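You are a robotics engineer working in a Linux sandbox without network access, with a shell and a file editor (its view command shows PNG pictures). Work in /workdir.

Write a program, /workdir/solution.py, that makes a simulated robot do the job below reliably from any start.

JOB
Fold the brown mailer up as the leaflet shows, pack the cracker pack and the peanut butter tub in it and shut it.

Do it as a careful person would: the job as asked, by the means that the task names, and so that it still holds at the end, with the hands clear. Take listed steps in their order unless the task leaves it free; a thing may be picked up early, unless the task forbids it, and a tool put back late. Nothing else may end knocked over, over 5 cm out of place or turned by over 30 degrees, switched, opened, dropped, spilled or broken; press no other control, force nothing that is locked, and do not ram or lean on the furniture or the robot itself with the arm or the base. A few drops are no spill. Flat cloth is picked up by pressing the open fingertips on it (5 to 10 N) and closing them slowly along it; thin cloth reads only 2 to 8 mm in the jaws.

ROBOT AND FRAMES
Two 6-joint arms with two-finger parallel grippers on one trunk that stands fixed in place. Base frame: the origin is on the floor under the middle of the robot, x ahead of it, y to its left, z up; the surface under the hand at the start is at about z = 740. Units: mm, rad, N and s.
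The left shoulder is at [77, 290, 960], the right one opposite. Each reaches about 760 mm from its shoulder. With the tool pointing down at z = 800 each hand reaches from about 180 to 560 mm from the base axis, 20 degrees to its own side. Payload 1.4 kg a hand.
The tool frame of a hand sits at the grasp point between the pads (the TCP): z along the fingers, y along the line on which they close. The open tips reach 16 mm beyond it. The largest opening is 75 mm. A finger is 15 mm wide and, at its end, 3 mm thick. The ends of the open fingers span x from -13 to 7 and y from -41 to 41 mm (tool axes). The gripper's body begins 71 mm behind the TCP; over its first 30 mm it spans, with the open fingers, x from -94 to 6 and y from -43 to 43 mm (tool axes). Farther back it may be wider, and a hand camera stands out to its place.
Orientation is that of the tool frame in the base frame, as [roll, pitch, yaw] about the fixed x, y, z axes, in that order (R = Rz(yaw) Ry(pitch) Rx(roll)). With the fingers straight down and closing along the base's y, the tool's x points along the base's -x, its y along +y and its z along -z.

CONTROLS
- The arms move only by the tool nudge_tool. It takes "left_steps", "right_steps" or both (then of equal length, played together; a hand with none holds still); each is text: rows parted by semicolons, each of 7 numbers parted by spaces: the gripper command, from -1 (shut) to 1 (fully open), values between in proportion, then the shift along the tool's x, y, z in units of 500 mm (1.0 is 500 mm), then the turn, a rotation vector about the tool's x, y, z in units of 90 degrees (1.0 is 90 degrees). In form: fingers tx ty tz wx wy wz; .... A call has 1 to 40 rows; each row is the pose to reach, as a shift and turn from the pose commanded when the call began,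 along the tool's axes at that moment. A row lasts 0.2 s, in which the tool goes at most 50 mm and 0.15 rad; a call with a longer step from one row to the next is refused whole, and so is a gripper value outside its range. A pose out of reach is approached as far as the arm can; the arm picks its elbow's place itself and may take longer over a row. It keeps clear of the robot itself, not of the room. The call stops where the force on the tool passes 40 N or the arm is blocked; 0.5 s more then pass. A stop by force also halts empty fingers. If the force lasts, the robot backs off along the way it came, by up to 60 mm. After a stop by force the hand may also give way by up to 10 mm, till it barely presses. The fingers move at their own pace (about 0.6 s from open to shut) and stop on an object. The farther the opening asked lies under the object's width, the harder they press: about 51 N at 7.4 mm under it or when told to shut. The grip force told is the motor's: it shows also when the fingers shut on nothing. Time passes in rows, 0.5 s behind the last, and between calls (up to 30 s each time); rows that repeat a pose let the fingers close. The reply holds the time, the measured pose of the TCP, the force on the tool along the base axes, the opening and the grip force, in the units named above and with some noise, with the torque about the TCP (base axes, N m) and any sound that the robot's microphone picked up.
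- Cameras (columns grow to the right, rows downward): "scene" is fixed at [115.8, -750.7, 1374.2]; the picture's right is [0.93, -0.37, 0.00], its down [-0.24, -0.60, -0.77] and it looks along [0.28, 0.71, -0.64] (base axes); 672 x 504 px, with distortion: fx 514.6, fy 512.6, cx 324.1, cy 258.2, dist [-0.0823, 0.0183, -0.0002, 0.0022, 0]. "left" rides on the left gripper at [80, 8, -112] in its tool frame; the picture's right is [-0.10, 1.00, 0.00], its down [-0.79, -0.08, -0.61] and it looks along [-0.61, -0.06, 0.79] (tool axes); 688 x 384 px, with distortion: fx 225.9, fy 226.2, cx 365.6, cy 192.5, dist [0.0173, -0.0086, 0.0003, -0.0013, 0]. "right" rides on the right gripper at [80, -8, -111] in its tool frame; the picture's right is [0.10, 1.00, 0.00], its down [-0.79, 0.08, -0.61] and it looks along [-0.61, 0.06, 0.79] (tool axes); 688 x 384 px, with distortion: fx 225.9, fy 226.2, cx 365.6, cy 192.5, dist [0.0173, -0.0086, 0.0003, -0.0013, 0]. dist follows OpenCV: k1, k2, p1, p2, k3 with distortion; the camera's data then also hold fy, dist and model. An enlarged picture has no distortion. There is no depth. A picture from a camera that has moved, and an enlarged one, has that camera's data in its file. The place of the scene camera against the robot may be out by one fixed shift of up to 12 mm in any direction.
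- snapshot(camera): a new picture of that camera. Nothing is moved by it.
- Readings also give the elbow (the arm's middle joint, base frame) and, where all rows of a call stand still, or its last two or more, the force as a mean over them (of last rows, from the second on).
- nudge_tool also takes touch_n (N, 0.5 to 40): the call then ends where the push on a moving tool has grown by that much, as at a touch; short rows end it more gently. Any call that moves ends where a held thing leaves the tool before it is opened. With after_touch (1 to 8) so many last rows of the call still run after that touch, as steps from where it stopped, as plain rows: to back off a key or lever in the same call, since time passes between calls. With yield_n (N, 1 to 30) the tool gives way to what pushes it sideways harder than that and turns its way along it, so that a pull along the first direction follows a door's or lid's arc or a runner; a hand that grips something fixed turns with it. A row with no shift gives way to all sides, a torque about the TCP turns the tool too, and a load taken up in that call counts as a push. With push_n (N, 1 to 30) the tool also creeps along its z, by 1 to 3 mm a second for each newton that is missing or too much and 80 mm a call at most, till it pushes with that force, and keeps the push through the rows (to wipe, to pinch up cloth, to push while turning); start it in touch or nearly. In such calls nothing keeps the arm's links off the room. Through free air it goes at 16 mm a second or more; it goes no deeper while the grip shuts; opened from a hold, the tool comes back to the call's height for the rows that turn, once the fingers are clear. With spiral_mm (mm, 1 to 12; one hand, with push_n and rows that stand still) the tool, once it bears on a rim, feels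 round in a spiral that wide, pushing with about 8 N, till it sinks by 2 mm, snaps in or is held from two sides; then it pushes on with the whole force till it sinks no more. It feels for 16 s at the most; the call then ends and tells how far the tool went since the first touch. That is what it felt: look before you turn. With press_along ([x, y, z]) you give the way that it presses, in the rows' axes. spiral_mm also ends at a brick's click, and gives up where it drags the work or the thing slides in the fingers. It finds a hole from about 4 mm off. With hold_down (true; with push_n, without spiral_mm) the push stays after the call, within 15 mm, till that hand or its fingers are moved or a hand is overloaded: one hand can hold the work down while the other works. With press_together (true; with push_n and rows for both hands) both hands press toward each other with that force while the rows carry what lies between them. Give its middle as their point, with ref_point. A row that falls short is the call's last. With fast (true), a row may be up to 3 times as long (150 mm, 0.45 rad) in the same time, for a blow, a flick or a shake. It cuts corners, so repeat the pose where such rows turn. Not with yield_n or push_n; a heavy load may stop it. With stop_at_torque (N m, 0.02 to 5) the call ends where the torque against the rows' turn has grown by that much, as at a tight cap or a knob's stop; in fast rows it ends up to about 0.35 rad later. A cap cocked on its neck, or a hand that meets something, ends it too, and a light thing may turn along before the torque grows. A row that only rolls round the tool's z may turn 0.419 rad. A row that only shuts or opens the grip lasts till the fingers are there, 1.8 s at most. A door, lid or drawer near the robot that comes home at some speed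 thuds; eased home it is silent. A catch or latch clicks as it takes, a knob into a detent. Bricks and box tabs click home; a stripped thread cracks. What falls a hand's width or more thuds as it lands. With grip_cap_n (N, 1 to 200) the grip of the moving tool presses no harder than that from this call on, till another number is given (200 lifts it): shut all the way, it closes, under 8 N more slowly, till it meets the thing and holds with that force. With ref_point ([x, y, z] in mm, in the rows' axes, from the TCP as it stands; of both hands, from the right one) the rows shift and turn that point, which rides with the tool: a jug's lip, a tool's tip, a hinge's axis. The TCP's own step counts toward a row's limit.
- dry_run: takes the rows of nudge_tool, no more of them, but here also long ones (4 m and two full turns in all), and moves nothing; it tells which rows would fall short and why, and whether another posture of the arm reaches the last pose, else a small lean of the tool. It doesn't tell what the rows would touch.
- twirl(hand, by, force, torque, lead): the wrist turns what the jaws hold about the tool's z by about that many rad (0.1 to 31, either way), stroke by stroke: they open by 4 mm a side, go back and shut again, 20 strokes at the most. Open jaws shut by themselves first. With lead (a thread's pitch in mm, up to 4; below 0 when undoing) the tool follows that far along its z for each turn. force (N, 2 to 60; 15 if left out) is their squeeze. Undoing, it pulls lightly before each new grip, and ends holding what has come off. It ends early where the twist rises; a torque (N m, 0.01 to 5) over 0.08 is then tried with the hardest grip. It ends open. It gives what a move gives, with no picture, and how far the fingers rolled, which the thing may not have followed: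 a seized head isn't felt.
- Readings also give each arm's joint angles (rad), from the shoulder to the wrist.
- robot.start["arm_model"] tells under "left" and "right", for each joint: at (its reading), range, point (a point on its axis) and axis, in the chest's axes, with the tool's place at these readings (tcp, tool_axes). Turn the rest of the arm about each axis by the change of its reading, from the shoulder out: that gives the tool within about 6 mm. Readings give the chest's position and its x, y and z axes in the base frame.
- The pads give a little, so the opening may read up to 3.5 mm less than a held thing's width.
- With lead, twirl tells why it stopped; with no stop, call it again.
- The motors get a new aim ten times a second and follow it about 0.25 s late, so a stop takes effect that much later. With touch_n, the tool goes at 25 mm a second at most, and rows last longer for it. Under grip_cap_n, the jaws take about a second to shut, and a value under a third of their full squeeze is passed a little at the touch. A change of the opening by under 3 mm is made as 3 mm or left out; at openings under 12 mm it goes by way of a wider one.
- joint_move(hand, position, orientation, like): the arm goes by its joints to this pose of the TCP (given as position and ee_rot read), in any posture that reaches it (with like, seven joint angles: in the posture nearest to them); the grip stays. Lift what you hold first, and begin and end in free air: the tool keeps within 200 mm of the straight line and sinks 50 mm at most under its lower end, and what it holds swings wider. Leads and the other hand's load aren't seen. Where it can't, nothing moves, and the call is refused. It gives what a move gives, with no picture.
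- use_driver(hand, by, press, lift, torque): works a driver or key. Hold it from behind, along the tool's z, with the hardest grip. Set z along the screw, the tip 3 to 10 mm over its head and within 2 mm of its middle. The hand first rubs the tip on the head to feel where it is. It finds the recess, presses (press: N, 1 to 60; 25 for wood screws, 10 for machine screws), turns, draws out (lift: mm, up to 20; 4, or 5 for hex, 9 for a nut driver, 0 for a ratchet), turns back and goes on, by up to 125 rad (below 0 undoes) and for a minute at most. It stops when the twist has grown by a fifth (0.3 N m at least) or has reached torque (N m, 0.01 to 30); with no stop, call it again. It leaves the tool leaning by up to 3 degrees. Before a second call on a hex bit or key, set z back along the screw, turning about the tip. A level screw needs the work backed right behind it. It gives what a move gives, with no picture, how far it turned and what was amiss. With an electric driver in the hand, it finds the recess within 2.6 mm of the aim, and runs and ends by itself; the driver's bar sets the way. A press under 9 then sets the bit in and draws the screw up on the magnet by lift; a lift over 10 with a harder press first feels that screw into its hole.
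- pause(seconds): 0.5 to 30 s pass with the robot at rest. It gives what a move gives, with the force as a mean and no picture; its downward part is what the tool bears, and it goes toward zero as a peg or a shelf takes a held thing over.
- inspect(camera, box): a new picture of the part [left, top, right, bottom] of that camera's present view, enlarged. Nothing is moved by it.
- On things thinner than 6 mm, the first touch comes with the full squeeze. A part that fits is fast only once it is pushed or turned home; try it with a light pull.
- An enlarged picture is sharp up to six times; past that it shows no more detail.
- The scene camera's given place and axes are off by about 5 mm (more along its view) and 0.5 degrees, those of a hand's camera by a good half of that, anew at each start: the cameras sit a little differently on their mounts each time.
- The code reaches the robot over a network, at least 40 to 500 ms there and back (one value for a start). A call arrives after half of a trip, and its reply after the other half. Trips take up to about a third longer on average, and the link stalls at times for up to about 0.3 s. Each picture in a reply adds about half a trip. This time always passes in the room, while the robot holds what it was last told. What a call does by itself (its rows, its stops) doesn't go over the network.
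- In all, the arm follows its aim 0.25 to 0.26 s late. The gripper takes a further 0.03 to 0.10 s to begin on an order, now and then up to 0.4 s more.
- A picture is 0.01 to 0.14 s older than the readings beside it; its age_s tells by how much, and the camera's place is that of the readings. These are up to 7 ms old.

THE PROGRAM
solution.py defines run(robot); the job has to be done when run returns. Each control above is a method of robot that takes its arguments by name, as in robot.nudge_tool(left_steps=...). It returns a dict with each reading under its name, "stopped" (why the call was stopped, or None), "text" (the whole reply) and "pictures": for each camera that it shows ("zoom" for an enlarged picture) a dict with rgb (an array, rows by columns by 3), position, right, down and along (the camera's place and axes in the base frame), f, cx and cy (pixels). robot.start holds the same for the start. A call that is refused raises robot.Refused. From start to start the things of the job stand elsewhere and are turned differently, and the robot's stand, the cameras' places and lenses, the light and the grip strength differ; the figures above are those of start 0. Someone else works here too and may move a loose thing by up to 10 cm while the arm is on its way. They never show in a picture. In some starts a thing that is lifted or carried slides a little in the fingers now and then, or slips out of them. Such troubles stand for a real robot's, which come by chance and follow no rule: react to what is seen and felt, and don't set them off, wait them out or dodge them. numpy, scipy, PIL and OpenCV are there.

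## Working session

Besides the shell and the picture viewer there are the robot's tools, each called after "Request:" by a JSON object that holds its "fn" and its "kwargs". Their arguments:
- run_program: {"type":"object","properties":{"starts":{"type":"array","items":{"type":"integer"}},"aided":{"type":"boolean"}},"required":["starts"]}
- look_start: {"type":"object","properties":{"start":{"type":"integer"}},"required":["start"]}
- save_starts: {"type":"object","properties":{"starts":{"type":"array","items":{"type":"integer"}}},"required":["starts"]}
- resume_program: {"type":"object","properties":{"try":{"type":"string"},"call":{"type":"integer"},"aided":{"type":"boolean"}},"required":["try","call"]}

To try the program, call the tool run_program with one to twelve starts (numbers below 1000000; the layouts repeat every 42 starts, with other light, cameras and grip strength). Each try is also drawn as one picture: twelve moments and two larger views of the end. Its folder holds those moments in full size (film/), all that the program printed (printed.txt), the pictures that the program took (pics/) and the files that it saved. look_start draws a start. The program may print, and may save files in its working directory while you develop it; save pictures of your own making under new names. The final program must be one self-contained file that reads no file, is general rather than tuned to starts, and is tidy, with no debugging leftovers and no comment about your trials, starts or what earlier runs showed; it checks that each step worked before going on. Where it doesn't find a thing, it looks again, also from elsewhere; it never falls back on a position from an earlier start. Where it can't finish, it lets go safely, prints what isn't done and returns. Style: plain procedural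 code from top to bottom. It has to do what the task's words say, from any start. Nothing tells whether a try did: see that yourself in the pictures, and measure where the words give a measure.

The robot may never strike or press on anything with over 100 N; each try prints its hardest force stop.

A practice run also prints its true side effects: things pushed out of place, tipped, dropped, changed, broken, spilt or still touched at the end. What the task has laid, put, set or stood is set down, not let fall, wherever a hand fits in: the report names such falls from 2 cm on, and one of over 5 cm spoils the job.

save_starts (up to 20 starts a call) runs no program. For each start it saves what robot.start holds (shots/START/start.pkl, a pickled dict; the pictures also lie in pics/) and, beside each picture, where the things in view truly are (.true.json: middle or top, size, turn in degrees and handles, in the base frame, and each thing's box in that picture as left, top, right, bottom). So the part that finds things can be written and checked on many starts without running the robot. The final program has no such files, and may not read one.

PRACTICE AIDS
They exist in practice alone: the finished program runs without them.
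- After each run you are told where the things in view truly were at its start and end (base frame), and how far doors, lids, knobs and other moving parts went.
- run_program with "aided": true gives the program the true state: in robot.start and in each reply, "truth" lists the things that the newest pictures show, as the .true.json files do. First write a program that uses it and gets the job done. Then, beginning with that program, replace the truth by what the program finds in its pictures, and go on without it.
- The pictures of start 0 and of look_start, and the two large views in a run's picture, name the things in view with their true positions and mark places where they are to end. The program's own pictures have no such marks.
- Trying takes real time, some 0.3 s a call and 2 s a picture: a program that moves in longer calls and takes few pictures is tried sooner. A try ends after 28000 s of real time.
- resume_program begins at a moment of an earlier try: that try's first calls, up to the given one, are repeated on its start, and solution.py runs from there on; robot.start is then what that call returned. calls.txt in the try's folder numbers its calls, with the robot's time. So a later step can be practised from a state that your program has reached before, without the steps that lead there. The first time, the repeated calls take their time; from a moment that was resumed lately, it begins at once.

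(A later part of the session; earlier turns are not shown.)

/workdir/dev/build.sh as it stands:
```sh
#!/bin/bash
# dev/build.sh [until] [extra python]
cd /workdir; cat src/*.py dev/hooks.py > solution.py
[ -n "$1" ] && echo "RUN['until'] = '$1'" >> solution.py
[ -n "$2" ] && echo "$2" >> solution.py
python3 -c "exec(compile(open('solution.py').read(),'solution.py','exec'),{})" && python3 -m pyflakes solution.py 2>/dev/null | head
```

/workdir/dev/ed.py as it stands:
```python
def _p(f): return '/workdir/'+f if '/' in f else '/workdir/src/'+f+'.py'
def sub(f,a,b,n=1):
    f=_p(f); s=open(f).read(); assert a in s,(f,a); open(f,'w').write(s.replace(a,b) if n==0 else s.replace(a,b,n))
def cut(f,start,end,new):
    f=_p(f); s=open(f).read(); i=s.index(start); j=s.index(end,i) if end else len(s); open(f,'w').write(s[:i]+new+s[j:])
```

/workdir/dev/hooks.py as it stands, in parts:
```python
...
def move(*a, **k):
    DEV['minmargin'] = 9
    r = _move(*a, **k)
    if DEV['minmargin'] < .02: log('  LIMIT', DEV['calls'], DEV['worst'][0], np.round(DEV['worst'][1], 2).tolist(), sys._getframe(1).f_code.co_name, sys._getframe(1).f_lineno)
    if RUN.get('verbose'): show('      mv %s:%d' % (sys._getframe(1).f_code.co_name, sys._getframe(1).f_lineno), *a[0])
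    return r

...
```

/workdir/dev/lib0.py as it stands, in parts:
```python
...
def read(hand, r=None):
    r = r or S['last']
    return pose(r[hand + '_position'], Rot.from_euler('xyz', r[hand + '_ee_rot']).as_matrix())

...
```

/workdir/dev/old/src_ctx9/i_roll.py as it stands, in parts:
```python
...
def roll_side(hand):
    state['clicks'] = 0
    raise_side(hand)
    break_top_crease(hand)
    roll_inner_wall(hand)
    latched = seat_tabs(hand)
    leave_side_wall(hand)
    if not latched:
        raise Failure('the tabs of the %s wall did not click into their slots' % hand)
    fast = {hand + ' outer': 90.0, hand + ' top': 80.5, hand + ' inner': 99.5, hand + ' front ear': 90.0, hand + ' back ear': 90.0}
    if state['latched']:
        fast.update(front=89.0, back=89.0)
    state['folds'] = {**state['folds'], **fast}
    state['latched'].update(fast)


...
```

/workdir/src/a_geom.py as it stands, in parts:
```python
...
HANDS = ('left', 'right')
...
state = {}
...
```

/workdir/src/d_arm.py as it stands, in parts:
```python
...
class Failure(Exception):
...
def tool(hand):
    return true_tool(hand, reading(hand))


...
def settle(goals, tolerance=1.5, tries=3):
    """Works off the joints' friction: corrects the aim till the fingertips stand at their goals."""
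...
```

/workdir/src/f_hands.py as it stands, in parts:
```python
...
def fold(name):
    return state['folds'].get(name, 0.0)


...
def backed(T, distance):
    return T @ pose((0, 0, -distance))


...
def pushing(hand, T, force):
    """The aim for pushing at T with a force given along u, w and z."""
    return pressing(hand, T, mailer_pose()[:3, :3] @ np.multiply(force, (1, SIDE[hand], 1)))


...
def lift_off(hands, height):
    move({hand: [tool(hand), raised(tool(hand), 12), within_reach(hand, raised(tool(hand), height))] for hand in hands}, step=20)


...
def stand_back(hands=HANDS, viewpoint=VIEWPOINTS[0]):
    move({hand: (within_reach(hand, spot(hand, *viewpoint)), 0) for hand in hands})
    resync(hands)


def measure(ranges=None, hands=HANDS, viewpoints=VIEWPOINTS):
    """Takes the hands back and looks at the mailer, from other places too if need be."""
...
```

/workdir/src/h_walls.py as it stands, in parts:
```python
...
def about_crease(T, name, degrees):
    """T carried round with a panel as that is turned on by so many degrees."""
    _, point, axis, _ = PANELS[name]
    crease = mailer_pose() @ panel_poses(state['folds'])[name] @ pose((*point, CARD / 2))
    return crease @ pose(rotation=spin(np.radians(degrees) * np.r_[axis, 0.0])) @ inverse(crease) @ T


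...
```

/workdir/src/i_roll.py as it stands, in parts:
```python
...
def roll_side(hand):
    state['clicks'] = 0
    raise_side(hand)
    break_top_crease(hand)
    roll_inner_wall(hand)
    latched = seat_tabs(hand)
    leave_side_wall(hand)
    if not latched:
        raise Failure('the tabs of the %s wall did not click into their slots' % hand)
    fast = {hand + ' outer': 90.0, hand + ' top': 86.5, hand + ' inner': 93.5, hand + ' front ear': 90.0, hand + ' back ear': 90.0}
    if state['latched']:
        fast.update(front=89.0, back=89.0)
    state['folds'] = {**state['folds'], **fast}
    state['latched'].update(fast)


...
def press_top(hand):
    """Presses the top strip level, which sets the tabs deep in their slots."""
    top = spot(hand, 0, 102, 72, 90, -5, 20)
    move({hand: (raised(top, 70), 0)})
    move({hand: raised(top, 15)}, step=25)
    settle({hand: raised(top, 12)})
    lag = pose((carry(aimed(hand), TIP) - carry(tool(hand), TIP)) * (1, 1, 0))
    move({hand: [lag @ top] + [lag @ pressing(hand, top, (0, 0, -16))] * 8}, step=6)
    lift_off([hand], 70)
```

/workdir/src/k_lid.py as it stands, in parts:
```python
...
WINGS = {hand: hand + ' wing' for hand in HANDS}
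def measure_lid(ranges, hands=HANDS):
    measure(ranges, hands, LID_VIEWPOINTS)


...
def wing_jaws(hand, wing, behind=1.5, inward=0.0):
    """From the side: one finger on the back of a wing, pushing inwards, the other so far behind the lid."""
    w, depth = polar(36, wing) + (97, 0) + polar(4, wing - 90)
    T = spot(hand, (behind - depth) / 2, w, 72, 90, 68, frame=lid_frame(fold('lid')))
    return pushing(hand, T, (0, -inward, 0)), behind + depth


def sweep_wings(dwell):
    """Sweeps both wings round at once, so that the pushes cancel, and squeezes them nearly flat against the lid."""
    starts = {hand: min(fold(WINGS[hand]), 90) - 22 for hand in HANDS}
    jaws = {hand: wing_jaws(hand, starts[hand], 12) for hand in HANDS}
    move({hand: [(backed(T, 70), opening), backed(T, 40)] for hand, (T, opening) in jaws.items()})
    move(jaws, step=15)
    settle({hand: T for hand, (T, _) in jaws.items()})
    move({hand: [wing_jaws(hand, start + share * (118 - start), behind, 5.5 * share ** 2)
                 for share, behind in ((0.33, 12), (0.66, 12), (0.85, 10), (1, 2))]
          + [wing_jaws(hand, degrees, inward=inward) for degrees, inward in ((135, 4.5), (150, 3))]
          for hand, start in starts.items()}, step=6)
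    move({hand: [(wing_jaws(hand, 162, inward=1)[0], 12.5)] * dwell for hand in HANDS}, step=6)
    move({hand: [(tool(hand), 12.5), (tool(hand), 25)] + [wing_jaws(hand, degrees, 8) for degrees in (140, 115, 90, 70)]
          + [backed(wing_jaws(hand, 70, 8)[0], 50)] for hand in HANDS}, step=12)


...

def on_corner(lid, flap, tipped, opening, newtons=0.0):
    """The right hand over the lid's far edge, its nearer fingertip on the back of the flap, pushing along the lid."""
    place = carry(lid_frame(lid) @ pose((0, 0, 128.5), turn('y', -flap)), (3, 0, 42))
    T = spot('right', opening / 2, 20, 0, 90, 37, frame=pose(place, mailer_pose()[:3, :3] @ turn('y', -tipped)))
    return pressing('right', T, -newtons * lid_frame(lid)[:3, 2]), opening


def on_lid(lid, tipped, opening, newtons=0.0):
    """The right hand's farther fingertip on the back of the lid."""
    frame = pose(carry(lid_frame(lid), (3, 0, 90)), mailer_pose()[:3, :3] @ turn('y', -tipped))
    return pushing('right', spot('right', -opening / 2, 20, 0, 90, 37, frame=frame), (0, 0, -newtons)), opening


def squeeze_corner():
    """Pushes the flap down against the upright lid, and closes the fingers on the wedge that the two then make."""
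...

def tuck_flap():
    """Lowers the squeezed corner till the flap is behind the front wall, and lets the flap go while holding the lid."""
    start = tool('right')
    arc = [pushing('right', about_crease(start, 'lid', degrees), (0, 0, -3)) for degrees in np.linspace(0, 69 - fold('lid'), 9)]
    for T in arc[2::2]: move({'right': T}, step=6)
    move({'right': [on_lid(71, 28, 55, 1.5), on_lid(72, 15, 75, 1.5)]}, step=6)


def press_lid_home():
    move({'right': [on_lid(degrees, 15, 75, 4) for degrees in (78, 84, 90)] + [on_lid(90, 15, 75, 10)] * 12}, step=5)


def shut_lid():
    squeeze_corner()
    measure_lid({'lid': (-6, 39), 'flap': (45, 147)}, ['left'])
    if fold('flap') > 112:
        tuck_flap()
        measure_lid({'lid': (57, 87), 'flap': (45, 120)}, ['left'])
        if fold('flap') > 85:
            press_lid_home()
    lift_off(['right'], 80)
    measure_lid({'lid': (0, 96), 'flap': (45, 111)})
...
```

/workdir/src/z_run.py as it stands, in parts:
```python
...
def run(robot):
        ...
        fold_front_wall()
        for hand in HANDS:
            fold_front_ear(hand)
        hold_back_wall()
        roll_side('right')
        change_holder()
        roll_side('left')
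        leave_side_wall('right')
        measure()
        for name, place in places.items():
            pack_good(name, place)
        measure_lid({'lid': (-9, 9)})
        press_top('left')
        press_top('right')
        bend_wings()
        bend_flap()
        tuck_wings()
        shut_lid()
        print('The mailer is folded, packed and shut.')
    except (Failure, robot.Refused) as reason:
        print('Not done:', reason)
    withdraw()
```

View /workdir/runs/080_start18/film.png

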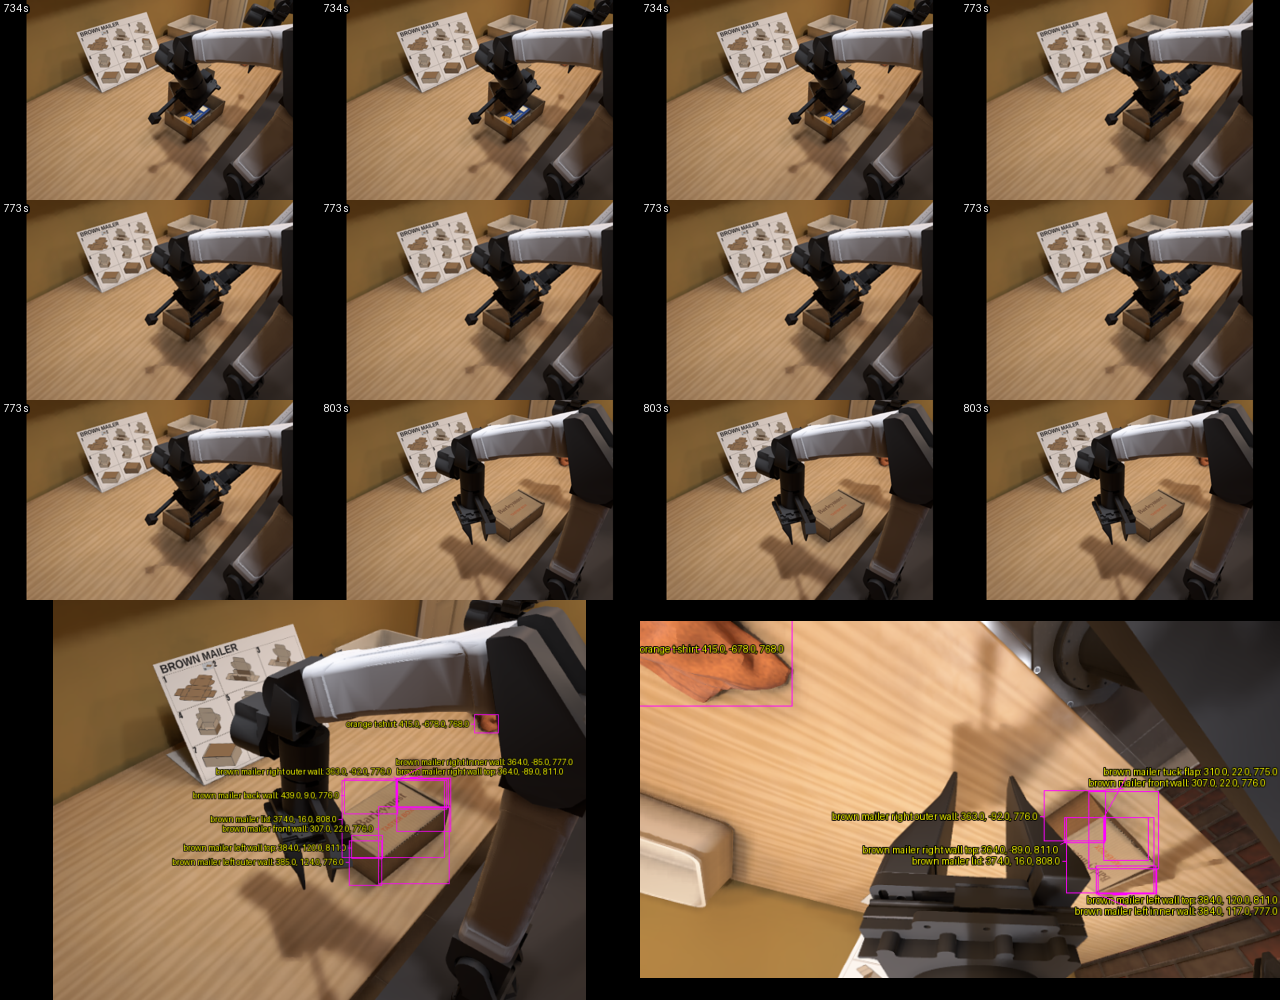

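```bash
cd /workdir
cat > /tmp/e.py <<'E'
exec(open('/workdir/dev/ed.py').read())
sub('i_roll',"hand + ' top': 86.5, hand + ' inner': 93.5","hand + ' top': 80.5, hand + ' inner': 99.5")
sub('i_roll',"""    lift_off([hand], 70)
""","""    lift_off([hand], 70)
    stand_back([hand])
    state['folds'] = {**state['folds'], hand + ' top': 86.5, hand + ' inner': 93.5}
""")
sub('z_run',"""        measure()
        for name""","""        measure()
        for hand in HANDS:
            press_top(hand)
        measure()
        for name""")
sub('z_run',"""        press_top('left')
        press_top('right')
""","")
cut('k_lid','def sweep_wings(','def on_corner(','''def sweep_wings(gaps):
    """Sweeps both wings round at once, so that the pushes cancel, and squeezes each to its gap against the lid."""
    starts = {hand: min(fold(WINGS[hand]), 90) - 22 for hand in HANDS}
    jaws = {hand: wing_jaws(hand, starts[hand], 12) for hand in HANDS}
    move({hand: [(backed(T, 70), opening), backed(T, 40)] for hand, (T, opening) in jaws.items()})
    move(jaws, step=15)
    settle({hand: T for hand, (T, _) in jaws.items()})
    move({hand: [wing_jaws(hand, start + share * (118 - start), behind, 5.5 * share ** 2)
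                 for share, behind in ((0.33, 12), (0.66, 12), (0.85, 10), (1, 2))]
          + [wing_jaws(hand, degrees, inward=inward) for degrees, inward in ((135, 4.5), (150, 3))]
          + [(wing_jaws(hand, 162, inward=1)[0], gaps[hand])] * 7 for hand, start in starts.items()}, step=6)
    move({hand: [tool(hand), (tool(hand), 25)] + [wing_jaws(hand, degrees, 8) for degrees in (140, 115, 90, 70)]
          + [backed(wing_jaws(hand, 70, 8)[0], 50)] for hand in HANDS}, step=12)


def tuck_wings():
    """Bends the wings till they stand square to the lid by themselves, and so will pass inside the walls."""
    for gap in (13.5, 12, 9, 6):
        sweep_wings({hand: gap if fold(name) < 84 else 22 for hand, name in WINGS.items()})
        measure_lid({'lid': (-15, 15), **{name: (45, 111) for name in WINGS.values()}})
        if min(fold(name) for name in WINGS.values()) >= 84:
            return
    raise Failure("the lid's wings do not stay in")


''')
cut('k_lid','def tuck_flap(',None,'''def tuck_flap():
    """Lowers the squeezed corner till the flap is behind the front wall, and lets the flap go while holding the lid."""
    arc = [about_crease(tool('right'), 'lid', degrees) for degrees in np.linspace(0, 72 - fold('lid'), 9)]
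    move({'right': [pushing('right', T, (0, 0, -3)) for T in arc[1:]] + [on_lid(72, 28, 55, 1.5), on_lid(73, 15, 75, 1.5)]}, step=6)


def shut_lid():
    for _ in range(4):
        squeeze_corner()
        measure_lid({'lid': (-6, 60), 'flap': (45, 147)}, ['left'])
        if fold('flap') > 112:
            tuck_flap()
            measure_lid({'lid': (24, 87), 'flap': (45, 120)}, ['left'])
            if fold('lid') > 62 and fold('flap') > 85:
                move({'right': [on_lid(degrees, 15, 75, 4) for degrees in (78, 84, 90)] + [on_lid(90, 15, 75, 10)] * 15}, step=5)
        lift_off(['right'], 80)
        measure_lid({'lid': (-6, 96), 'flap': (45, 111)})
        if fold('lid') > 86:
            return
    raise Failure('the lid does not stay shut')
''')
E
python3 /tmp/e.py; dev/build.sh; cat dev/lg.sh
```

```text
#!/bin/bash
# dev/lg.sh RUN_start [from-pattern] : log without the plain good looks
f=$(ls -d /workdir/runs/$1*/log.txt | head -1)
awk -v p="${2:-.}" '$0~p{s=1} s' $f | grep -v -E '^    (good|look).* ok \[0\.[5-9][0-9]?(, [0-9.]+)*\] [0-9]+s err \[[^]]*\] *$' | cut -c1-${3:-170} | sed 's/  */ /g'
```

Request:
{"fn": "run_program", "kwargs": {"starts": [0,6,8,15,7,19], "aided": true}}

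```text
start 0: the program ran to its end; ended at 904 s after 427 calls; force stops 1, the hardest at 40 N; side effects: none; picture: runs/081_start0/film.png
truly, at the start (base frame, mm): brown mailer middle [274.0, -44.0, 741.0], turned -91.0 degrees; cracker pack middle [374.0, -379.0, 749.0], turned 118.0 degrees; brown mailer inside top [278.0, -44.0, 743.0], turned -91.0 degrees; peanut butter tub middle [359.0, 306.0, 752.0], turned -111.0 degrees; brown mailer right back ear middle [371.0, -181.0, 741.0], turned to 0.0 degrees (shut 90.0, open 0.0); brown mailer left wall top middle [278.0, 137.0, 741.0], turned to 0.0 degrees (shut 90.0, open 0.0); brown mailer left outer wall middle [277.0, 99.0, 741.0], turned to 0.0 degrees (shut 90.0, open 0.0); brown mailer left inner wall middle [278.0, 175.0, 741.0], turned to 0.0 degrees (shut 90.0, open 0.0); brown mailer left back ear middle [376.0, 89.0, 741.0], turned to 0.0 degrees (shut 90.0, open 0.0); brown mailer right outer wall middle [271.0, -187.0, 741.0], turned to 0.0 degrees (shut 90.0, open 0.0); brown mailer right wall top middle [270.0, -224.0, 741.0], turned to 0.0 degrees (shut 90.0, open 0.0); brown mailer right lid wing middle [473.0, -171.0, 741.0], turned to 0.0 degrees (shut 90.0, open 0.0); brown mailer right inner wall middle [270.0, -262.0, 741.0], turned to 0.0 degrees (shut 90.0, open 0.0); brown mailer back wall middle [375.0, -46.0, 741.0], turned to -0.0 degrees (shut 90.0, open 0.0); brown mailer left front ear middle [177.0, 93.0, 741.0], turned to -0.0 degrees (shut 90.0, open 0.0); brown mailer lid middle [474.0, -48.0, 741.0], turned to 0.0 degrees (shut 90.0, open 0.0)
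truly, at the end (base frame, mm): brown mailer middle [393.0, 0.0, 741.0], turned -87.0 degrees; brown mailer left wall top middle [386.0, 105.0, 811.0], turned to 90.1 degrees (shut 90.0, open 0.0); brown mailer right wall top middle [399.0, -105.0, 811.0], turned to 86.2 degrees (shut 90.0, open 0.0); brown mailer left outer wall middle [386.0, 108.0, 776.0], turned to 89.6 degrees (shut 90.0, open 0.0); brown mailer left lid wing middle [387.0, 97.0, 782.0], turned to 89.2 degrees (shut 90.0, open 0.0); brown mailer left inner wall middle [387.0, 101.0, 776.0], turned to 89.3 degrees (shut 90.0, open 0.0); brown mailer right outer wall middle [399.0, -108.0, 776.0], turned to 89.6 degrees (shut 90.0, open 0.0); brown mailer right inner wall middle [399.0, -101.0, 777.0], turned to 93.2 degrees (shut 90.0, open 0.0); brown mailer lid middle [393.0, 0.0, 808.0], turned to 90.9 degrees (shut 90.0, open 0.0); brown mailer front wall middle [326.0, -4.0, 776.0], turned to 89.2 degrees (shut 90.0, open 0.0); brown mailer tuck flap middle [329.0, -4.0, 775.0], turned to 88.7 degrees (shut 90.0, open 0.0); brown mailer back wall middle [458.0, 4.0, 776.0], turned to 91.1 degrees (shut 90.0, open 0.0); orange t-shirt middle [315.0, -728.0, 768.0], its own corners (two of the hem, then the upper outer ends) [[317.0, -684.0, 742.0], [305.0, -754.0, 741.0], [381.0, -705.0, 751.0], [345.0, -654.0, 741.0]], the middle of its top edge [349.0, -672.0, 754.0], 19% lying open
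truly, parts that move: brown mailer right back ear turns from 90 (shut) to 0 (open) degrees: 0 at the start, 0 to 141.3 on the way, 89.6 at the end; brown mailer left wall top turns from 90 (shut) to 0 (open) degrees: 0 at the start, -0.1 to 99 on the way, 90.1 at the end; brown mailer left outer wall turns from 90 (shut) to 0 (open) degrees: 0 at the start, 0 to 90.4 on the way, 89.6 at the end; brown mailer left inner wall turns from 90 (shut) to 0 (open) degrees: 0 at the start, 0 to 99.6 on the way, 89.3 at the end; brown mailer left back ear turns from 90 (shut) to 0 (open) degrees: 0 at the start, 0 to 136 on the way, 89.6 at the end; brown mailer right outer wall turns from 90 (shut) to 0 (open) degrees: 0 at the start, 0 to 90.7 on the way, 89.6 at the end; brown mailer right wall top turns from 90 (shut) to 0 (open) degrees: 0 at the start, 0 to 86.8 on the way, 86.2 at the end; brown mailer right lid wing turns from 90 (shut) to 0 (open) degrees: 0 at the start, -1.1 to 162.9 on the way, 89.2 at the end
The mailer is folded, packed and shut.

start 6: the program ran to its end; ended at 828 s after 361 calls; force stops 0; side effects: none; picture: runs/081_start6/film.png
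truly, at the start (base frame, mm): brown mailer middle [390.0, 78.0, 741.0], turned -99.0 degrees; cracker pack middle [444.0, -242.0, 749.0], turned -5.0 degrees; brown mailer inside top [394.0, 77.0, 743.0], turned -99.0 degrees; peanut butter tub middle [437.0, 383.0, 752.0], turned -126.0 degrees; brown mailer right wall top middle [363.0, -101.0, 741.0], turned to 0.0 degrees (shut 90.0, open 0.0); brown mailer right inner wall middle [358.0, -138.0, 741.0], turned to 0.0 degrees (shut 90.0, open 0.0); brown mailer right outer wall middle [369.0, -63.0, 741.0], turned to 0.0 degrees (shut 90.0, open 0.0); brown mailer right front ear middle [272.0, -41.0, 741.0], turned to -0.0 degrees (shut 90.0, open 0.0); brown mailer right back ear middle [469.0, -70.0, 741.0], turned to 0.0 degrees (shut 90.0, open 0.0); brown mailer front wall middle [291.0, 93.0, 741.0], turned to 0.0 degrees (shut 90.0, open 0.0); brown mailer back wall middle [490.0, 63.0, 741.0], turned to -0.0 degrees (shut 90.0, open 0.0); brown mailer right lid wing middle [571.0, -74.0, 741.0], turned to 0.0 degrees (shut 90.0, open 0.0); brown mailer lid middle [589.0, 48.0, 741.0], turned to 0.0 degrees (shut 90.0, open 0.0); brown mailer left front ear middle [312.0, 226.0, 741.0], turned to -0.0 degrees (shut 90.0, open 0.0); brown mailer left outer wall middle [412.0, 219.0, 741.0], turned to 0.0 degrees (shut 90.0, open 0.0); brown mailer left inner wall middle [423.0, 294.0, 741.0], turned to 0.0 degrees (shut 90.0, open 0.0)
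truly, at the end (base frame, mm): brown mailer right wall top middle [372.0, -102.0, 811.0], turned to 83.6 degrees (shut 90.0, open 0.0); brown mailer left wall top middle [370.0, 108.0, 811.0], turned to 89.2 degrees (shut 90.0, open 0.0); brown mailer right outer wall middle [372.0, -105.0, 776.0], turned to 89.6 degrees (shut 90.0, open 0.0); brown mailer left outer wall middle [370.0, 112.0, 776.0], turned to 89.6 degrees (shut 90.0, open 0.0); brown mailer right inner wall middle [372.0, -98.0, 777.0], turned to 95.8 degrees (shut 90.0, open 0.0); brown mailer left lid wing middle [370.0, 100.0, 782.0], turned to 89.2 degrees (shut 90.0, open 0.0); brown mailer left inner wall middle [370.0, 104.0, 777.0], turned to 90.2 degrees (shut 90.0, open 0.0); orange t-shirt middle [365.0, -628.0, 768.0], its own corners (two of the hem, then the upper outer ends) [[367.0, -584.0, 742.0], [355.0, -654.0, 741.0], [431.0, -605.0, 751.0], [395.0, -554.0, 741.0]], the middle of its top edge [399.0, -572.0, 754.0], 19% lying open; brown mailer lid middle [371.0, 3.0, 808.0], turned to 90.9 degrees (shut 90.0, open 0.0); brown mailer front wall middle [304.0, 2.0, 776.0], turned to 89.2 degrees (shut 90.0, open 0.0); brown mailer tuck flap middle [307.0, 2.0, 775.0], turned to 88.7 degrees (shut 90.0, open 0.0); brown mailer back wall middle [437.0, 4.0, 776.0], turned to 91.1 degrees (shut 90.0, open 0.0)
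truly, parts that move: brown mailer right wall top turns from 90 (shut) to 0 (open) degrees: 0 at the start, 0 to 84.1 on the way, 83.6 at the end; brown mailer right inner wall turns from 90 (shut) to 0 (open) degrees: 0 at the start, 0 to 110.6 on the way, 95.8 at the end; brown mailer right outer wall turns from 90 (shut) to 0 (open) degrees: 0 at the start, 0 to 92.1 on the way, 89.6 at the end; brown mailer right front ear turns from 90 (shut) to 0 (open) degrees: -0 at the start, -43.2 to 165.3 on the way, 89.6 at the end; brown mailer right back ear turns from 90 (shut) to 0 (open) degrees: 0 at the start, 0 to 168.4 on the way, 89.6 at the end; brown mailer front wall turns from 90 (shut) to 0 (open) degrees: 0 at the start, 0 to 151.8 on the way, 89.2 at the end; brown mailer back wall turns from 90 (shut) to 0 (open) degrees: -0 at the start, -0.1 to 91.1 on the way, 91.1 at the end; brown mailer right lid wing turns from 90 (shut) to 0 (open) degrees: 0 at the start, 0 to 166.1 on the way, 91.2 at the end
The mailer is folded, packed and shut.

start 8: the program ran to its end; ended at 696 s after 297 calls; force stops 0; side effects: none; picture: runs/081_start8/film.png
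truly, at the start (base frame, mm): brown mailer middle [440.0, -165.0, 741.0], turned -127.0 degrees; cracker pack middle [516.0, -529.0, 749.0], turned -79.0 degrees; brown mailer inside top [443.0, -167.0, 743.0], turned -127.0 degrees; peanut butter tub middle [531.0, 210.0, 752.0], turned -53.0 degrees; brown mailer right front ear middle [279.0, -212.0, 741.0], turned to -0.0 degrees (shut 90.0, open 0.0); brown mailer right outer wall middle [354.0, -278.0, 741.0], turned to 0.0 degrees (shut 90.0, open 0.0); brown mailer right wall top middle [331.0, -308.0, 741.0], turned to 0.0 degrees (shut 90.0, open 0.0); brown mailer right inner wall middle [308.0, -338.0, 741.0], turned to 0.0 degrees (shut 90.0, open 0.0); brown mailer front wall middle [360.0, -104.0, 741.0], turned to 0.0 degrees (shut 90.0, open 0.0); brown mailer right back ear middle [438.0, -332.0, 741.0], turned to 0.0 degrees (shut 90.0, open 0.0); brown mailer back wall middle [521.0, -226.0, 741.0], turned to -0.0 degrees (shut 90.0, open 0.0); brown mailer right lid wing middle [526.0, -384.0, 741.0], turned to 0.0 degrees (shut 90.0, open 0.0); brown mailer left front ear middle [443.0, 3.0, 741.0], turned to -0.0 degrees (shut 90.0, open 0.0); brown mailer left outer wall middle [527.0, -51.0, 741.0], turned to 0.0 degrees (shut 90.0, open 0.0); brown mailer lid middle [600.0, -286.0, 741.0], turned to 0.0 degrees (shut 90.0, open 0.0); brown mailer left back ear middle [601.0, -117.0, 741.0], turned to 0.0 degrees (shut 90.0, open 0.0)
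truly, at the end (base frame, mm): brown mailer middle [395.0, -2.0, 742.0], turned -92.0 degrees; cracker pack middle [516.0, -529.0, 749.0], turned -79.0 degrees; brown mailer inside top [399.0, -2.0, 743.0], turned -92.0 degrees; peanut butter tub middle [431.0, 355.0, 752.0], turned -53.0 degrees; brown mailer left inner wall middle [404.0, 216.0, 742.0], turned to -0.1 degrees (shut 90.0, open 0.0); brown mailer right wall top middle [389.0, -154.0, 799.0], turned to 40.5 degrees (shut 90.0, open 0.0); brown mailer right inner wall middle [390.0, -124.0, 819.0], turned to 58.5 degrees (shut 90.0, open 0.0); brown mailer left wall top middle [402.0, 178.0, 742.0], turned to 0.2 degrees (shut 90.0, open 0.0); brown mailer left front ear middle [360.0, 103.0, 777.0], turned to 91.8 degrees (shut 90.0, open 0.0); brown mailer right outer wall middle [390.0, -132.0, 769.0], turned to 51.2 degrees (shut 90.0, open 0.0); brown mailer left outer wall middle [401.0, 141.0, 742.0], turned to 0.1 degrees (shut 90.0, open 0.0); brown mailer right front ear middle [351.0, -106.0, 777.0], turned to 89.6 degrees (shut 90.0, open 0.0); brown mailer left back ear middle [472.0, 99.0, 786.0], turned to 91.1 degrees (shut 90.0, open 0.0); brown mailer right back ear middle [464.0, -112.0, 786.0], turned to 85.9 degrees (shut 90.0, open 0.0); brown mailer right lid wing middle [561.0, -132.0, 826.0], turned to -0.5 degrees (shut 90.0, open 0.0); brown mailer left lid wing middle [571.0, 114.0, 826.0], turned to 0.1 degrees (shut 90.0, open 0.0)
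truly, parts that move: brown mailer right front ear turns from 90 (shut) to 0 (open) degrees: -0 at the start, -43.3 to 160.2 on the way, 89.6 at the end; brown mailer right outer wall turns from 90 (shut) to 0 (open) degrees: 0 at the start, 0 to 91.3 on the way, 51.2 at the end; brown mailer right wall top turns from 90 (shut) to 0 (open) degrees: 0 at the start, 0 to 78.2 on the way, 40.5 at the end; brown mailer right inner wall turns from 90 (shut) to 0 (open) degrees: 0 at the start, -0.1 to 112.3 on the way, 58.5 at the end; brown mailer front wall turns from 90 (shut) to 0 (open) degrees: 0 at the start, 0 to 149.9 on the way, 84.8 at the end; brown mailer right back ear turns from 90 (shut) to 0 (open) degrees: 0 at the start, 0 to 170.7 on the way, 85.9 at the end; brown mailer back wall turns from 90 (shut) to 0 (open) degrees: -0 at the start, -0.1 to 86.4 on the way, 39 at the end; brown mailer right lid wing turns from 90 (shut) to 0 (open) degrees: 0 at the start, -0.5 to 0.2 on the way, -0.5 at the end
Not done: the tabs of the right wall did not click into their slots

start 15: the program ran to its end; ended at 921 s after 455 calls; force stops 0; side effects: none; picture: runs/081_start15/film.png
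truly, at the start (base frame, mm): brown mailer middle [282.0, 111.0, 741.0], turned -89.0 degrees; cracker pack middle [382.0, -316.0, 749.0], turned -173.0 degrees; brown mailer inside top [286.0, 111.0, 743.0], turned -89.0 degrees; peanut butter tub middle [363.0, 412.0, 752.0], turned -65.0 degrees; orange t-shirt middle [315.0, -628.0, 768.0], its own corners (two of the hem, then the upper outer ends) [[317.0, -584.0, 742.0], [305.0, -654.0, 741.0], [381.0, -605.0, 751.0], [345.0, -554.0, 741.0]], the middle of its top edge [349.0, -572.0, 754.0], 19% lying open; brown mailer left outer wall middle [279.0, 254.0, 741.0], turned to 0.0 degrees (shut 90.0, open 0.0); brown mailer left wall top middle [278.0, 292.0, 741.0], turned to 0.0 degrees (shut 90.0, open 0.0); brown mailer left back ear middle [379.0, 248.0, 741.0], turned to 0.0 degrees (shut 90.0, open 0.0); brown mailer left inner wall middle [277.0, 329.0, 741.0], turned to 0.0 degrees (shut 90.0, open 0.0); brown mailer left front ear middle [179.0, 244.0, 741.0], turned to -0.0 degrees (shut 90.0, open 0.0); brown mailer back wall middle [383.0, 113.0, 741.0], turned to -0.0 degrees (shut 90.0, open 0.0); brown mailer left lid wing middle [481.0, 238.0, 741.0], turned to 0.0 degrees (shut 90.0, open 0.0); brown mailer front wall middle [181.0, 109.0, 741.0], turned to 0.0 degrees (shut 90.0, open 0.0); brown mailer lid middle [482.0, 115.0, 741.0], turned to 0.0 degrees (shut 90.0, open 0.0); brown mailer right outer wall middle [285.0, -32.0, 741.0], turned to 0.0 degrees (shut 90.0, open 0.0); brown mailer right back ear middle [384.0, -22.0, 741.0], turned to 0.0 degrees (shut 90.0, open 0.0)
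truly, at the end (base frame, mm): brown mailer right wall top middle [402.0, -108.0, 811.0], turned to 87.4 degrees (shut 90.0, open 0.0); brown mailer left wall top middle [390.0, 102.0, 810.0], turned to 91.1 degrees (shut 90.0, open 0.0); brown mailer right outer wall middle [402.0, -111.0, 776.0], turned to 89.6 degrees (shut 90.0, open 0.0); brown mailer left outer wall middle [390.0, 105.0, 776.0], turned to 89.6 degrees (shut 90.0, open 0.0); brown mailer right inner wall middle [401.0, -104.0, 777.0], turned to 91.9 degrees (shut 90.0, open 0.0); brown mailer right lid wing middle [401.0, -100.0, 782.0], turned to 89.2 degrees (shut 90.0, open 0.0); brown mailer left lid wing middle [390.0, 94.0, 782.0], turned to 89.2 degrees (shut 90.0, open 0.0); brown mailer left inner wall middle [390.0, 98.0, 776.0], turned to 88.3 degrees (shut 90.0, open 0.0); orange t-shirt middle [315.0, -628.0, 768.0], its own corners (two of the hem, then the upper outer ends) [[317.0, -584.0, 742.0], [305.0, -654.0, 741.0], [381.0, -605.0, 751.0], [345.0, -554.0, 741.0]], the middle of its top edge [349.0, -572.0, 754.0], 19% lying open; brown mailer front wall middle [329.0, -7.0, 776.0], turned to 89.2 degrees (shut 90.0, open 0.0); brown mailer tuck flap middle [332.0, -7.0, 775.0], turned to 88.7 degrees (shut 90.0, open 0.0); brown mailer lid middle [396.0, -3.0, 808.0], turned to 90.9 degrees (shut 90.0, open 0.0); brown mailer back wall middle [461.0, 1.0, 776.0], turned to 91.1 degrees (shut 90.0, open 0.0)
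truly, parts that move: brown mailer left outer wall turns from 90 (shut) to 0 (open) degrees: 0 at the start, 0 to 90.4 on the way, 89.6 at the end; brown mailer left wall top turns from 90 (shut) to 0 (open) degrees: 0 at the start, 0 to 98.4 on the way, 91.1 at the end; brown mailer left back ear turns from 90 (shut) to 0 (open) degrees: 0 at the start, 0 to 134.2 on the way, 89.6 at the end; brown mailer left inner wall turns from 90 (shut) to 0 (open) degrees: 0 at the start, -0.1 to 99.1 on the way, 88.3 at the end; brown mailer left front ear turns from 90 (shut) to 0 (open) degrees: -0 at the start, -44.8 to 165.5 on the way, 89.6 at the end; brown mailer back wall turns from 90 (shut) to 0 (open) degrees: -0 at the start, -0 to 91.1 on the way, 91.1 at the end; brown mailer left lid wing turns from 90 (shut) to 0 (open) degrees: 0 at the start, -0.3 to 160.6 on the way, 89.2 at the end; brown mailer front wall turns from 90 (shut) to 0 (open) degrees: 0 at the start, 0 to 152.3 on the way, 89.2 at the end
The mailer is folded, packed and shut.

start 7: the program ran to its end; ended at 161 s after 106 calls; force stops 0; side effects: none; picture: runs/081_start7/film.png
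truly, at the start (base frame, mm): brown mailer middle [313.0, 48.0, 741.0], turned -69.0 degrees; cracker pack middle [407.0, -247.0, 749.0], turned 20.0 degrees; brown mailer inside top [317.0, 50.0, 743.0], turned -69.0 degrees; peanut butter tub middle [392.0, 415.0, 752.0], turned -124.0 degrees; brown mailer right outer wall middle [364.0, -85.0, 741.0], turned to 0.0 degrees (shut 90.0, open 0.0); brown mailer right front ear middle [268.0, -113.0, 741.0], turned to -0.0 degrees (shut 90.0, open 0.0); brown mailer left back ear middle [358.0, 210.0, 741.0], turned to 0.0 degrees (shut 90.0, open 0.0); brown mailer right wall top middle [377.0, -120.0, 741.0], turned to 0.0 degrees (shut 90.0, open 0.0); brown mailer left lid wing middle [457.0, 235.0, 741.0], turned to 0.0 degrees (shut 90.0, open 0.0); brown mailer right inner wall middle [391.0, -155.0, 741.0], turned to 0.0 degrees (shut 90.0, open 0.0); brown mailer left wall top middle [248.0, 217.0, 741.0], turned to 0.0 degrees (shut 90.0, open 0.0); brown mailer left outer wall middle [262.0, 182.0, 741.0], turned to 0.0 degrees (shut 90.0, open 0.0); brown mailer left inner wall middle [235.0, 252.0, 741.0], turned to 0.0 degrees (shut 90.0, open 0.0); brown mailer right back ear middle [454.0, -42.0, 741.0], turned to 0.0 degrees (shut 90.0, open 0.0); brown mailer front wall middle [219.0, 12.0, 741.0], turned to 0.0 degrees (shut 90.0, open 0.0); brown mailer back wall middle [407.0, 85.0, 741.0], turned to -0.0 degrees (shut 90.0, open 0.0)
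truly, at the end (base frame, mm): brown mailer middle [313.0, 48.0, 741.0], turned -69.0 degrees; cracker pack middle [423.0, -393.0, 749.0], turned 89.0 degrees; brown mailer inside top [317.0, 50.0, 743.0], turned -69.0 degrees; peanut butter tub middle [392.0, 415.0, 752.0], turned -124.0 degrees; brown mailer left inner wall middle [235.0, 252.0, 741.0], turned to 0.0 degrees (shut 90.0, open 0.0); brown mailer left wall top middle [248.0, 217.0, 741.0], turned to 0.0 degrees (shut 90.0, open 0.0); brown mailer left back ear middle [358.0, 210.0, 741.0], turned to 0.0 degrees (shut 90.0, open 0.0); brown mailer left outer wall middle [262.0, 182.0, 741.0], turned to 0.0 degrees (shut 90.0, open 0.0); brown mailer right inner wall middle [391.0, -155.0, 741.0], turned to 0.0 degrees (shut 90.0, open 0.0); brown mailer left lid wing middle [457.0, 235.0, 741.0], turned to 0.0 degrees (shut 90.0, open 0.0); brown mailer right front ear middle [268.0, -113.0, 741.0], turned to -0.0 degrees (shut 90.0, open 0.0); brown mailer right wall top middle [377.0, -120.0, 741.0], turned to 0.0 degrees (shut 90.0, open 0.0); brown mailer right outer wall middle [364.0, -85.0, 741.0], turned to 0.0 degrees (shut 90.0, open 0.0); brown mailer left front ear middle [171.0, 139.0, 741.0], turned to -0.0 degrees (shut 90.0, open 0.0); brown mailer back wall middle [407.0, 85.0, 741.0], turned to -0.0 degrees (shut 90.0, open 0.0); brown mailer right back ear middle [454.0, -42.0, 741.0], turned to 0.0 degrees (shut 90.0, open 0.0)
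truly, parts that move: brown mailer right outer wall turns from 90 (shut) to 0 (open) degrees: 0 at the start, 0 to 0 on the way, 0 at the end; brown mailer right front ear turns from 90 (shut) to 0 (open) degrees: -0 at the start, -0 to -0 on the way, -0 at the end; brown mailer left back ear turns from 90 (shut) to 0 (open) degrees: 0 at the start, 0 to 0 on the way, 0 at the end; brown mailer right wall top turns from 90 (shut) to 0 (open) degrees: 0 at the start, 0 to 0 on the way, 0 at the end; brown mailer left lid wing turns from 90 (shut) to 0 (open) degrees: 0 at the start, 0 to 0 on the way, 0 at the end; brown mailer right inner wall turns from 90 (shut) to 0 (open) degrees: 0 at the start, 0 to 0 on the way, 0 at the end; brown mailer left wall top turns from 90 (shut) to 0 (open) degrees: 0 at the start, 0 to 0 on the way, 0 at the end; brown mailer left outer wall turns from 90 (shut) to 0 (open) degrees: 0 at the start, 0 to 0 on the way, 0 at the end
Not done: the mailer could not be laid straight

start 19: the program ran to its end; ended at 455 s after 213 calls; force stops 0; side effects: none; picture: runs/081_start19/film.png
truly, at the start (base frame, mm): brown mailer middle [282.0, 46.0, 741.0], turned -85.0 degrees; cracker pack middle [388.0, -326.0, 749.0], turned 55.0 degrees; brown mailer inside top [286.0, 46.0, 743.0], turned -85.0 degrees; peanut butter tub middle [380.0, 394.0, 752.0], turned -118.0 degrees; brown mailer left back ear middle [369.0, 189.0, 741.0], turned to 0.0 degrees (shut 90.0, open 0.0); brown mailer left outer wall middle [269.0, 188.0, 741.0], turned to 0.0 degrees (shut 90.0, open 0.0); brown mailer left wall top middle [265.0, 226.0, 741.0], turned to 0.0 degrees (shut 90.0, open 0.0); brown mailer left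 inner wall middle [262.0, 263.0, 741.0], turned to 0.0 degrees (shut 90.0, open 0.0); brown mailer left lid wing middle [471.0, 186.0, 741.0], turned to 0.0 degrees (shut 90.0, open 0.0); brown mailer right outer wall middle [295.0, -97.0, 741.0], turned to 0.0 degrees (shut 90.0, open 0.0); brown mailer right front ear middle [195.0, -98.0, 741.0], turned to -0.0 degrees (shut 90.0, open 0.0); brown mailer right wall top middle [298.0, -134.0, 741.0], turned to 0.0 degrees (shut 90.0, open 0.0); brown mailer back wall middle [382.0, 55.0, 741.0], turned to -0.0 degrees (shut 90.0, open 0.0); brown mailer right inner wall middle [301.0, -172.0, 741.0], turned to 0.0 degrees (shut 90.0, open 0.0); brown mailer left front ear middle [170.0, 171.0, 741.0], turned to -0.0 degrees (shut 90.0, open 0.0); brown mailer front wall middle [181.0, 37.0, 741.0], turned to 0.0 degrees (shut 90.0, open 0.0)
truly, at the end (base frame, mm): brown mailer middle [378.0, 0.0, 742.0], turned -92.0 degrees; cracker pack middle [422.0, -393.0, 749.0], turned 89.0 degrees; brown mailer inside top [382.0, -1.0, 743.0], turned -92.0 degrees; peanut butter tub middle [380.0, 394.0, 752.0], turned -118.0 degrees; brown mailer left inner wall middle [384.0, 218.0, 743.0], turned to -0.1 degrees (shut 90.0, open 0.0); brown mailer right inner wall middle [371.0, -219.0, 742.0], turned to -0.1 degrees (shut 90.0, open 0.0); brown mailer left wall top middle [383.0, 180.0, 742.0], turned to 0.1 degrees (shut 90.0, open 0.0); brown mailer right wall top middle [373.0, -181.0, 742.0], turned to 0.1 degrees (shut 90.0, open 0.0); brown mailer left front ear middle [282.0, 137.0, 742.0], turned to 0.5 degrees (shut 90.0, open 0.0); brown mailer right front ear middle [274.0, -133.0, 742.0], turned to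 0.2 degrees (shut 90.0, open 0.0); brown mailer left outer wall middle [382.0, 142.0, 742.0], turned to 0.5 degrees (shut 90.0, open 0.0); brown mailer right outer wall middle [374.0, -143.0, 741.0], turned to -0.0 degrees (shut 90.0, open 0.0); brown mailer right back ear middle [448.0, -108.0, 786.0], turned to 89.7 degrees (shut 90.0, open 0.0); brown mailer left back ear middle [454.0, 102.0, 786.0], turned to 89.8 degrees (shut 90.0, open 0.0); brown mailer right lid wing middle [545.0, -128.0, 827.0], turned to 0.1 degrees (shut 90.0, open 0.0); brown mailer left lid wing middle [552.0, 118.0, 827.0], turned to 0.1 degrees (shut 90.0, open 0.0)
truly, parts that move: brown mailer left back ear turns from 90 (shut) to 0 (open) degrees: 0 at the start, 0 to 137.1 on the way, 89.8 at the end; brown mailer left outer wall turns from 90 (shut) to 0 (open) degrees: 0 at the start, 0 to 0.5 on the way, 0.5 at the end; brown mailer left wall top turns from 90 (shut) to 0 (open) degrees: 0 at the start, 0 to 0.3 on the way, 0.1 at the end; brown mailer left inner wall turns from 90 (shut) to 0 (open) degrees: 0 at the start, -0.1 to 0 on the way, -0.1 at the end; brown mailer left lid wing turns from 90 (shut) to 0 (open) degrees: 0 at the start, 0 to 0.1 on the way, 0.1 at the end; brown mailer right outer wall turns from 90 (shut) to 0 (open) degrees: 0 at the start, 0 to 0.5 on the way, -0 at the end; brown mailer right front ear turns from 90 (shut) to 0 (open) degrees: -0 at the start, -0 to 0.2 on the way, 0.2 at the end; brown mailer right wall top turns from 90 (shut) to 0 (open) degrees: 0 at the start, 0 to 0.4 on the way, 0.1 at the end
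Not done: the front panel could not be lifted
```

```bash
cd /workdir; dev/lg.sh 081_start7 . 150 | head -50
```

```text
== find_blank t=2 c3 box [313 48 21] 
== survey t=10 c6 box [313 48 21] 
 good c8 cracke find_good<clear_away [-10.7 -2.7 0.5] true [ 407. -247. 749. 20.]
 good c10 cracke pick_up<clear_away [-5.6 -1.3 2. ] true [ 407. -247. 749. 20.]
 pick_up cracker pack c15 box [313 48 21] 
 put_down cracker pack -> True c19 box [313 48 21] 
 set_aside cracker pack c19 box [313 48 21] 
 good c21 cracke find_good<clear_away [-7.6 -0.7 2.2] true [ 423. -393. 749. 89.]
== clear_away cracker pack t=36 c21 box [313 48 21] 
 good c23 peanut find_good<clear_away [-7.9 -2.2 0. ] true [ 392. 415. 752. -124.]
== clear_away peanut butter tub t=40 c23 box [313 48 21] 
 REACH 26 press_down<slide_mailer left hand out of reach, approached as far as the arm can: row 2 (row 2: the arm would meet the robot's body; short 
 REACH 27 slide_mailer<square_blank left hand out of reach, approached as far as the arm can: row 1 (row 1: the arm would meet the robot's body; shor
 slide_mailer c30 box [313 48 21] 
 REACH 39 press_down<slide_mailer left hand out of reach, approached as far as the arm can: row 2 (row 2: the arm would meet the robot's body; short 
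 REACH 40 slide_mailer<square_blank left hand out of reach, approached as far as the arm can: row 1 (row 1: the arm would meet the robot's body; shor
 slide_mailer c43 box [313 48 21] 
 look c46 lr ok [0.15, 0.62] 2s err [ -5.1 -11. -0.5] 
 REACH 49 press_down<slide_mailer left hand out of reach, approached as far as the arm can: row 2 (row 2: the arm would meet the robot's body; short 
 REACH 50 slide_mailer<square_blank left hand out of reach, approached as far as the arm can: row 1 (row 1: the arm would meet the robot's body; shor
 slide_mailer c53 box [313 48 21] 
== square_blank t=90 c56 box [313 48 21] 
 REACH 59 press_down<slide_mailer left hand out of reach, approached as far as the arm can: row 2 (row 2: the arm would meet the robot's body; short 
 REACH 60 slide_mailer<keep_station left hand out of reach, approached as far as the arm can: row 1 (row 1: the arm would meet the robot's body; shor
 slide_mailer c63 box [313 48 21] 
 REACH 70 press_down<slide_mailer left hand out of reach, approached as far as the arm can: row 2 (row 2: the arm would meet the robot's body; short 
 REACH 71 slide_mailer<keep_station left hand out of reach, approached as far as the arm can: row 1 (row 1: the arm would meet the robot's body; shor
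 slide_mailer c74 box [313 48 21] 
 REACH 81 press_down<slide_mailer left hand out of reach, approached as far as the arm can: row 2 (row 2: the arm would meet the robot's body; short 
 REACH 82 slide_mailer<keep_station left hand out of reach, approached as far as the arm can: row 1 (row 1: the arm would meet the robot's body; shor
 slide_mailer c85 box [313 48 21] 
 REACH 92 press_down<slide_mailer left hand out of reach, approached as far as the arm can: row 2 (row 2: the arm would meet the robot's body; short 
 REACH 93 slide_mailer<keep_station left hand out of reach, approached as far as the arm can: row 1 (row 1: the arm would meet the robot's body; shor
 slide_mailer c96 box [313 48 21] 
>> Not done: the mailer could not be laid straight
```

```bash
cd /workdir && dev/lg.sh 081_start19 "fold_back_ear right" 150; echo ------; dev/lg.sh 081_start8 "make_room" 150
```

```text
== fold_back_ear right t=262 c127 box [294 11 -1] lbe=93 rbe=93
 take_back_ears lr -> True c132 box [294 13 -1] lbe=90 rbe=90
 turn_back_wall lr c133 box [384 2 -1] B=61
 leave_back_ears l c136 box [384 2 -1] 
 look c138 l ok [0.66] 1s err [-7.5 -0.5 1.1] L=-4(0) B=61(61)
 take_back_ears l -> True c142 box [384 2 -1] 
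 leave_back_ears r c145 box [384 2 -1] 
 turn_back_wall l c147 box [384 2 -1] B=86
 look c149 r ok [0.66] 1s err [-5.4 -0.7 1.2] L=-4(0) B=86(86)
 hold_back_wall c149 box [384 2 -1] 
 turn_back_wall l c154 box [384 2 -1] B=54
 leave_back_ears l c157 box [384 2 -1] B=41
 look c161 lr ok [0.67] 1s err [-6.4 0.1 1.3] B=41(41)
== make_room_in_front t=330 c161 box [384 2 -1] B=41 lbe=90 rbe=90
 prise right front c169 box [381 2 -1] 
 look c172 lr ok [0.68] 1s err [-6. -0.5 0.9] F=-0(0)
 prise right front c180 box [378 2 -2] 
 look c183 lr ok [0.65] 1s err [-6. -1.1 1.5] F=-1(0)
 prise right front c192 box [376 1 -2] 
 look c195 lr ok [0.66] 1s err [-6.3 -0.6 1.1] F=-0(0)
 prise right front c204 box [378 0 -2] B=39
 look c207 lr ok [0.68] 1s err [-6.8 -1.5 1.5] F=-0(0)
>> Not done: the front panel could not be lifted
------
== make_room_in_front t=223 c99 box [413 -9 -2] lbe=94 rbe=96
 prise right front c107 box [408 -10 -2] 
 look c110 lr ok [0.65] 1s err [-11.1 11.7 1.3] F=2(0)
 prise right front c119 box [407 -10 -2] F=16
 look c122 lr ok [0.67] 1s err [-11.3 10.8 1.1] F=16(16)
 push_over right c133 box [418 -13 3] 
 look c137 lr ok [0.67] 1s err [-12.1 12.2 1.3] F=17(17) lfe=1(-0) rfe=-1(0)
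 prise right front c145 box [414 -14 3] F=23
 look c148 lr ok [0.67] 1s err [-11.1 11.5 1.1] F=23(23)
 push_over right c157 box [417 -14 4] F=95 lfe=-43 rfe=-43
 look c161 lr ok [0.71] 1s err [-11.7 11.8 1.4] F=96(95) lfe=-43(-43) rfe=-43(-43)
== fold_front_wall t=395 c161 box [417 -14 4] F=95 lfe=-43 lbe=94 rfe=-43 rbe=95
 slide_mailer c168 box [390 -11 0] 
 hold_front_wall right c175 box [393 -16 -4] F=83
 look c184 lr ok [0.72] 1s err [-12.4 10.8 1.3] F=84(83) lfe=91(92)
== fold_front_ear left t=444 c184 box [392 -15 -3] F=83 lfe=92 lbe=94 rfe=-42 rbe=95
 hold_front_wall left c188 box [393 -11 0] 
 look c197 lr ok [0.71] 1s err [-12.9 11.1 1.3] F=82(82) rfe=90(89)
== fold_front_ear right t=476 c197 box [393 -11 0] F=82 lfe=92 lbe=94 rfe=89 rbe=95
 take_back_ears lr -> True c203 box [393 -9 0] lbe=88 rbe=90
 turn_back_wall lr c204 box [395 -9 -1] B=50 lbe=90
 leave_back_ears l c207 box [395 -9 -1] 
 look c209 l ok [0.73] 0s err [-12. 11.6 1.3] L=-4(0) F=76(82)!! B=51(50)
 take_back_ears l -> True c213 box [394 -7 -1] 
 leave_back_ears r c216 box [394 -7 -1] 
 turn_back_wall l c218 box [394 -7 -1] B=84
 look c220 r ok [0.69] 1s err [-11.3 11.6 1.1] B=84(84)
== hold_back_wall t=521 c220 box [394 -7 -1] F=82 B=84 lfe=92 lbe=89 rfe=89 rbe=89
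 raise_side right c225 box [393 -6 -2] rfe=91 rbe=91 ro=90 rt=9 ri=7
 break_top_crease right c228 box [387 -1 -5] lbe=93 rfe=98 rbe=103 rt=41 ri=2
 STOP 230 roll_inner_wall<roll_side in row 37 (right hand): the held thing left the tool; the commanded pose
 roll_inner_wall right c231 box [394 -4 -2] F=85 lbe=91 rfe=90 rbe=90 rt=77 ri=93
 STOP 233 set_grip<seat_tabs in row 1 (right hand): the held thing left the tool; the commanded pose 
 STOP 236 set_grip<seat_tabs in row 5 (right hand): the held thing left the tool; the commanded pose 
 seat_tabs right -> False c288 box [396 -2 -2] B=86 rt=71 ri=108
 leave_side_wall right c291 box [396 -2 -2] 
>> Not done: the tabs of the right wall did not click into their slots
```

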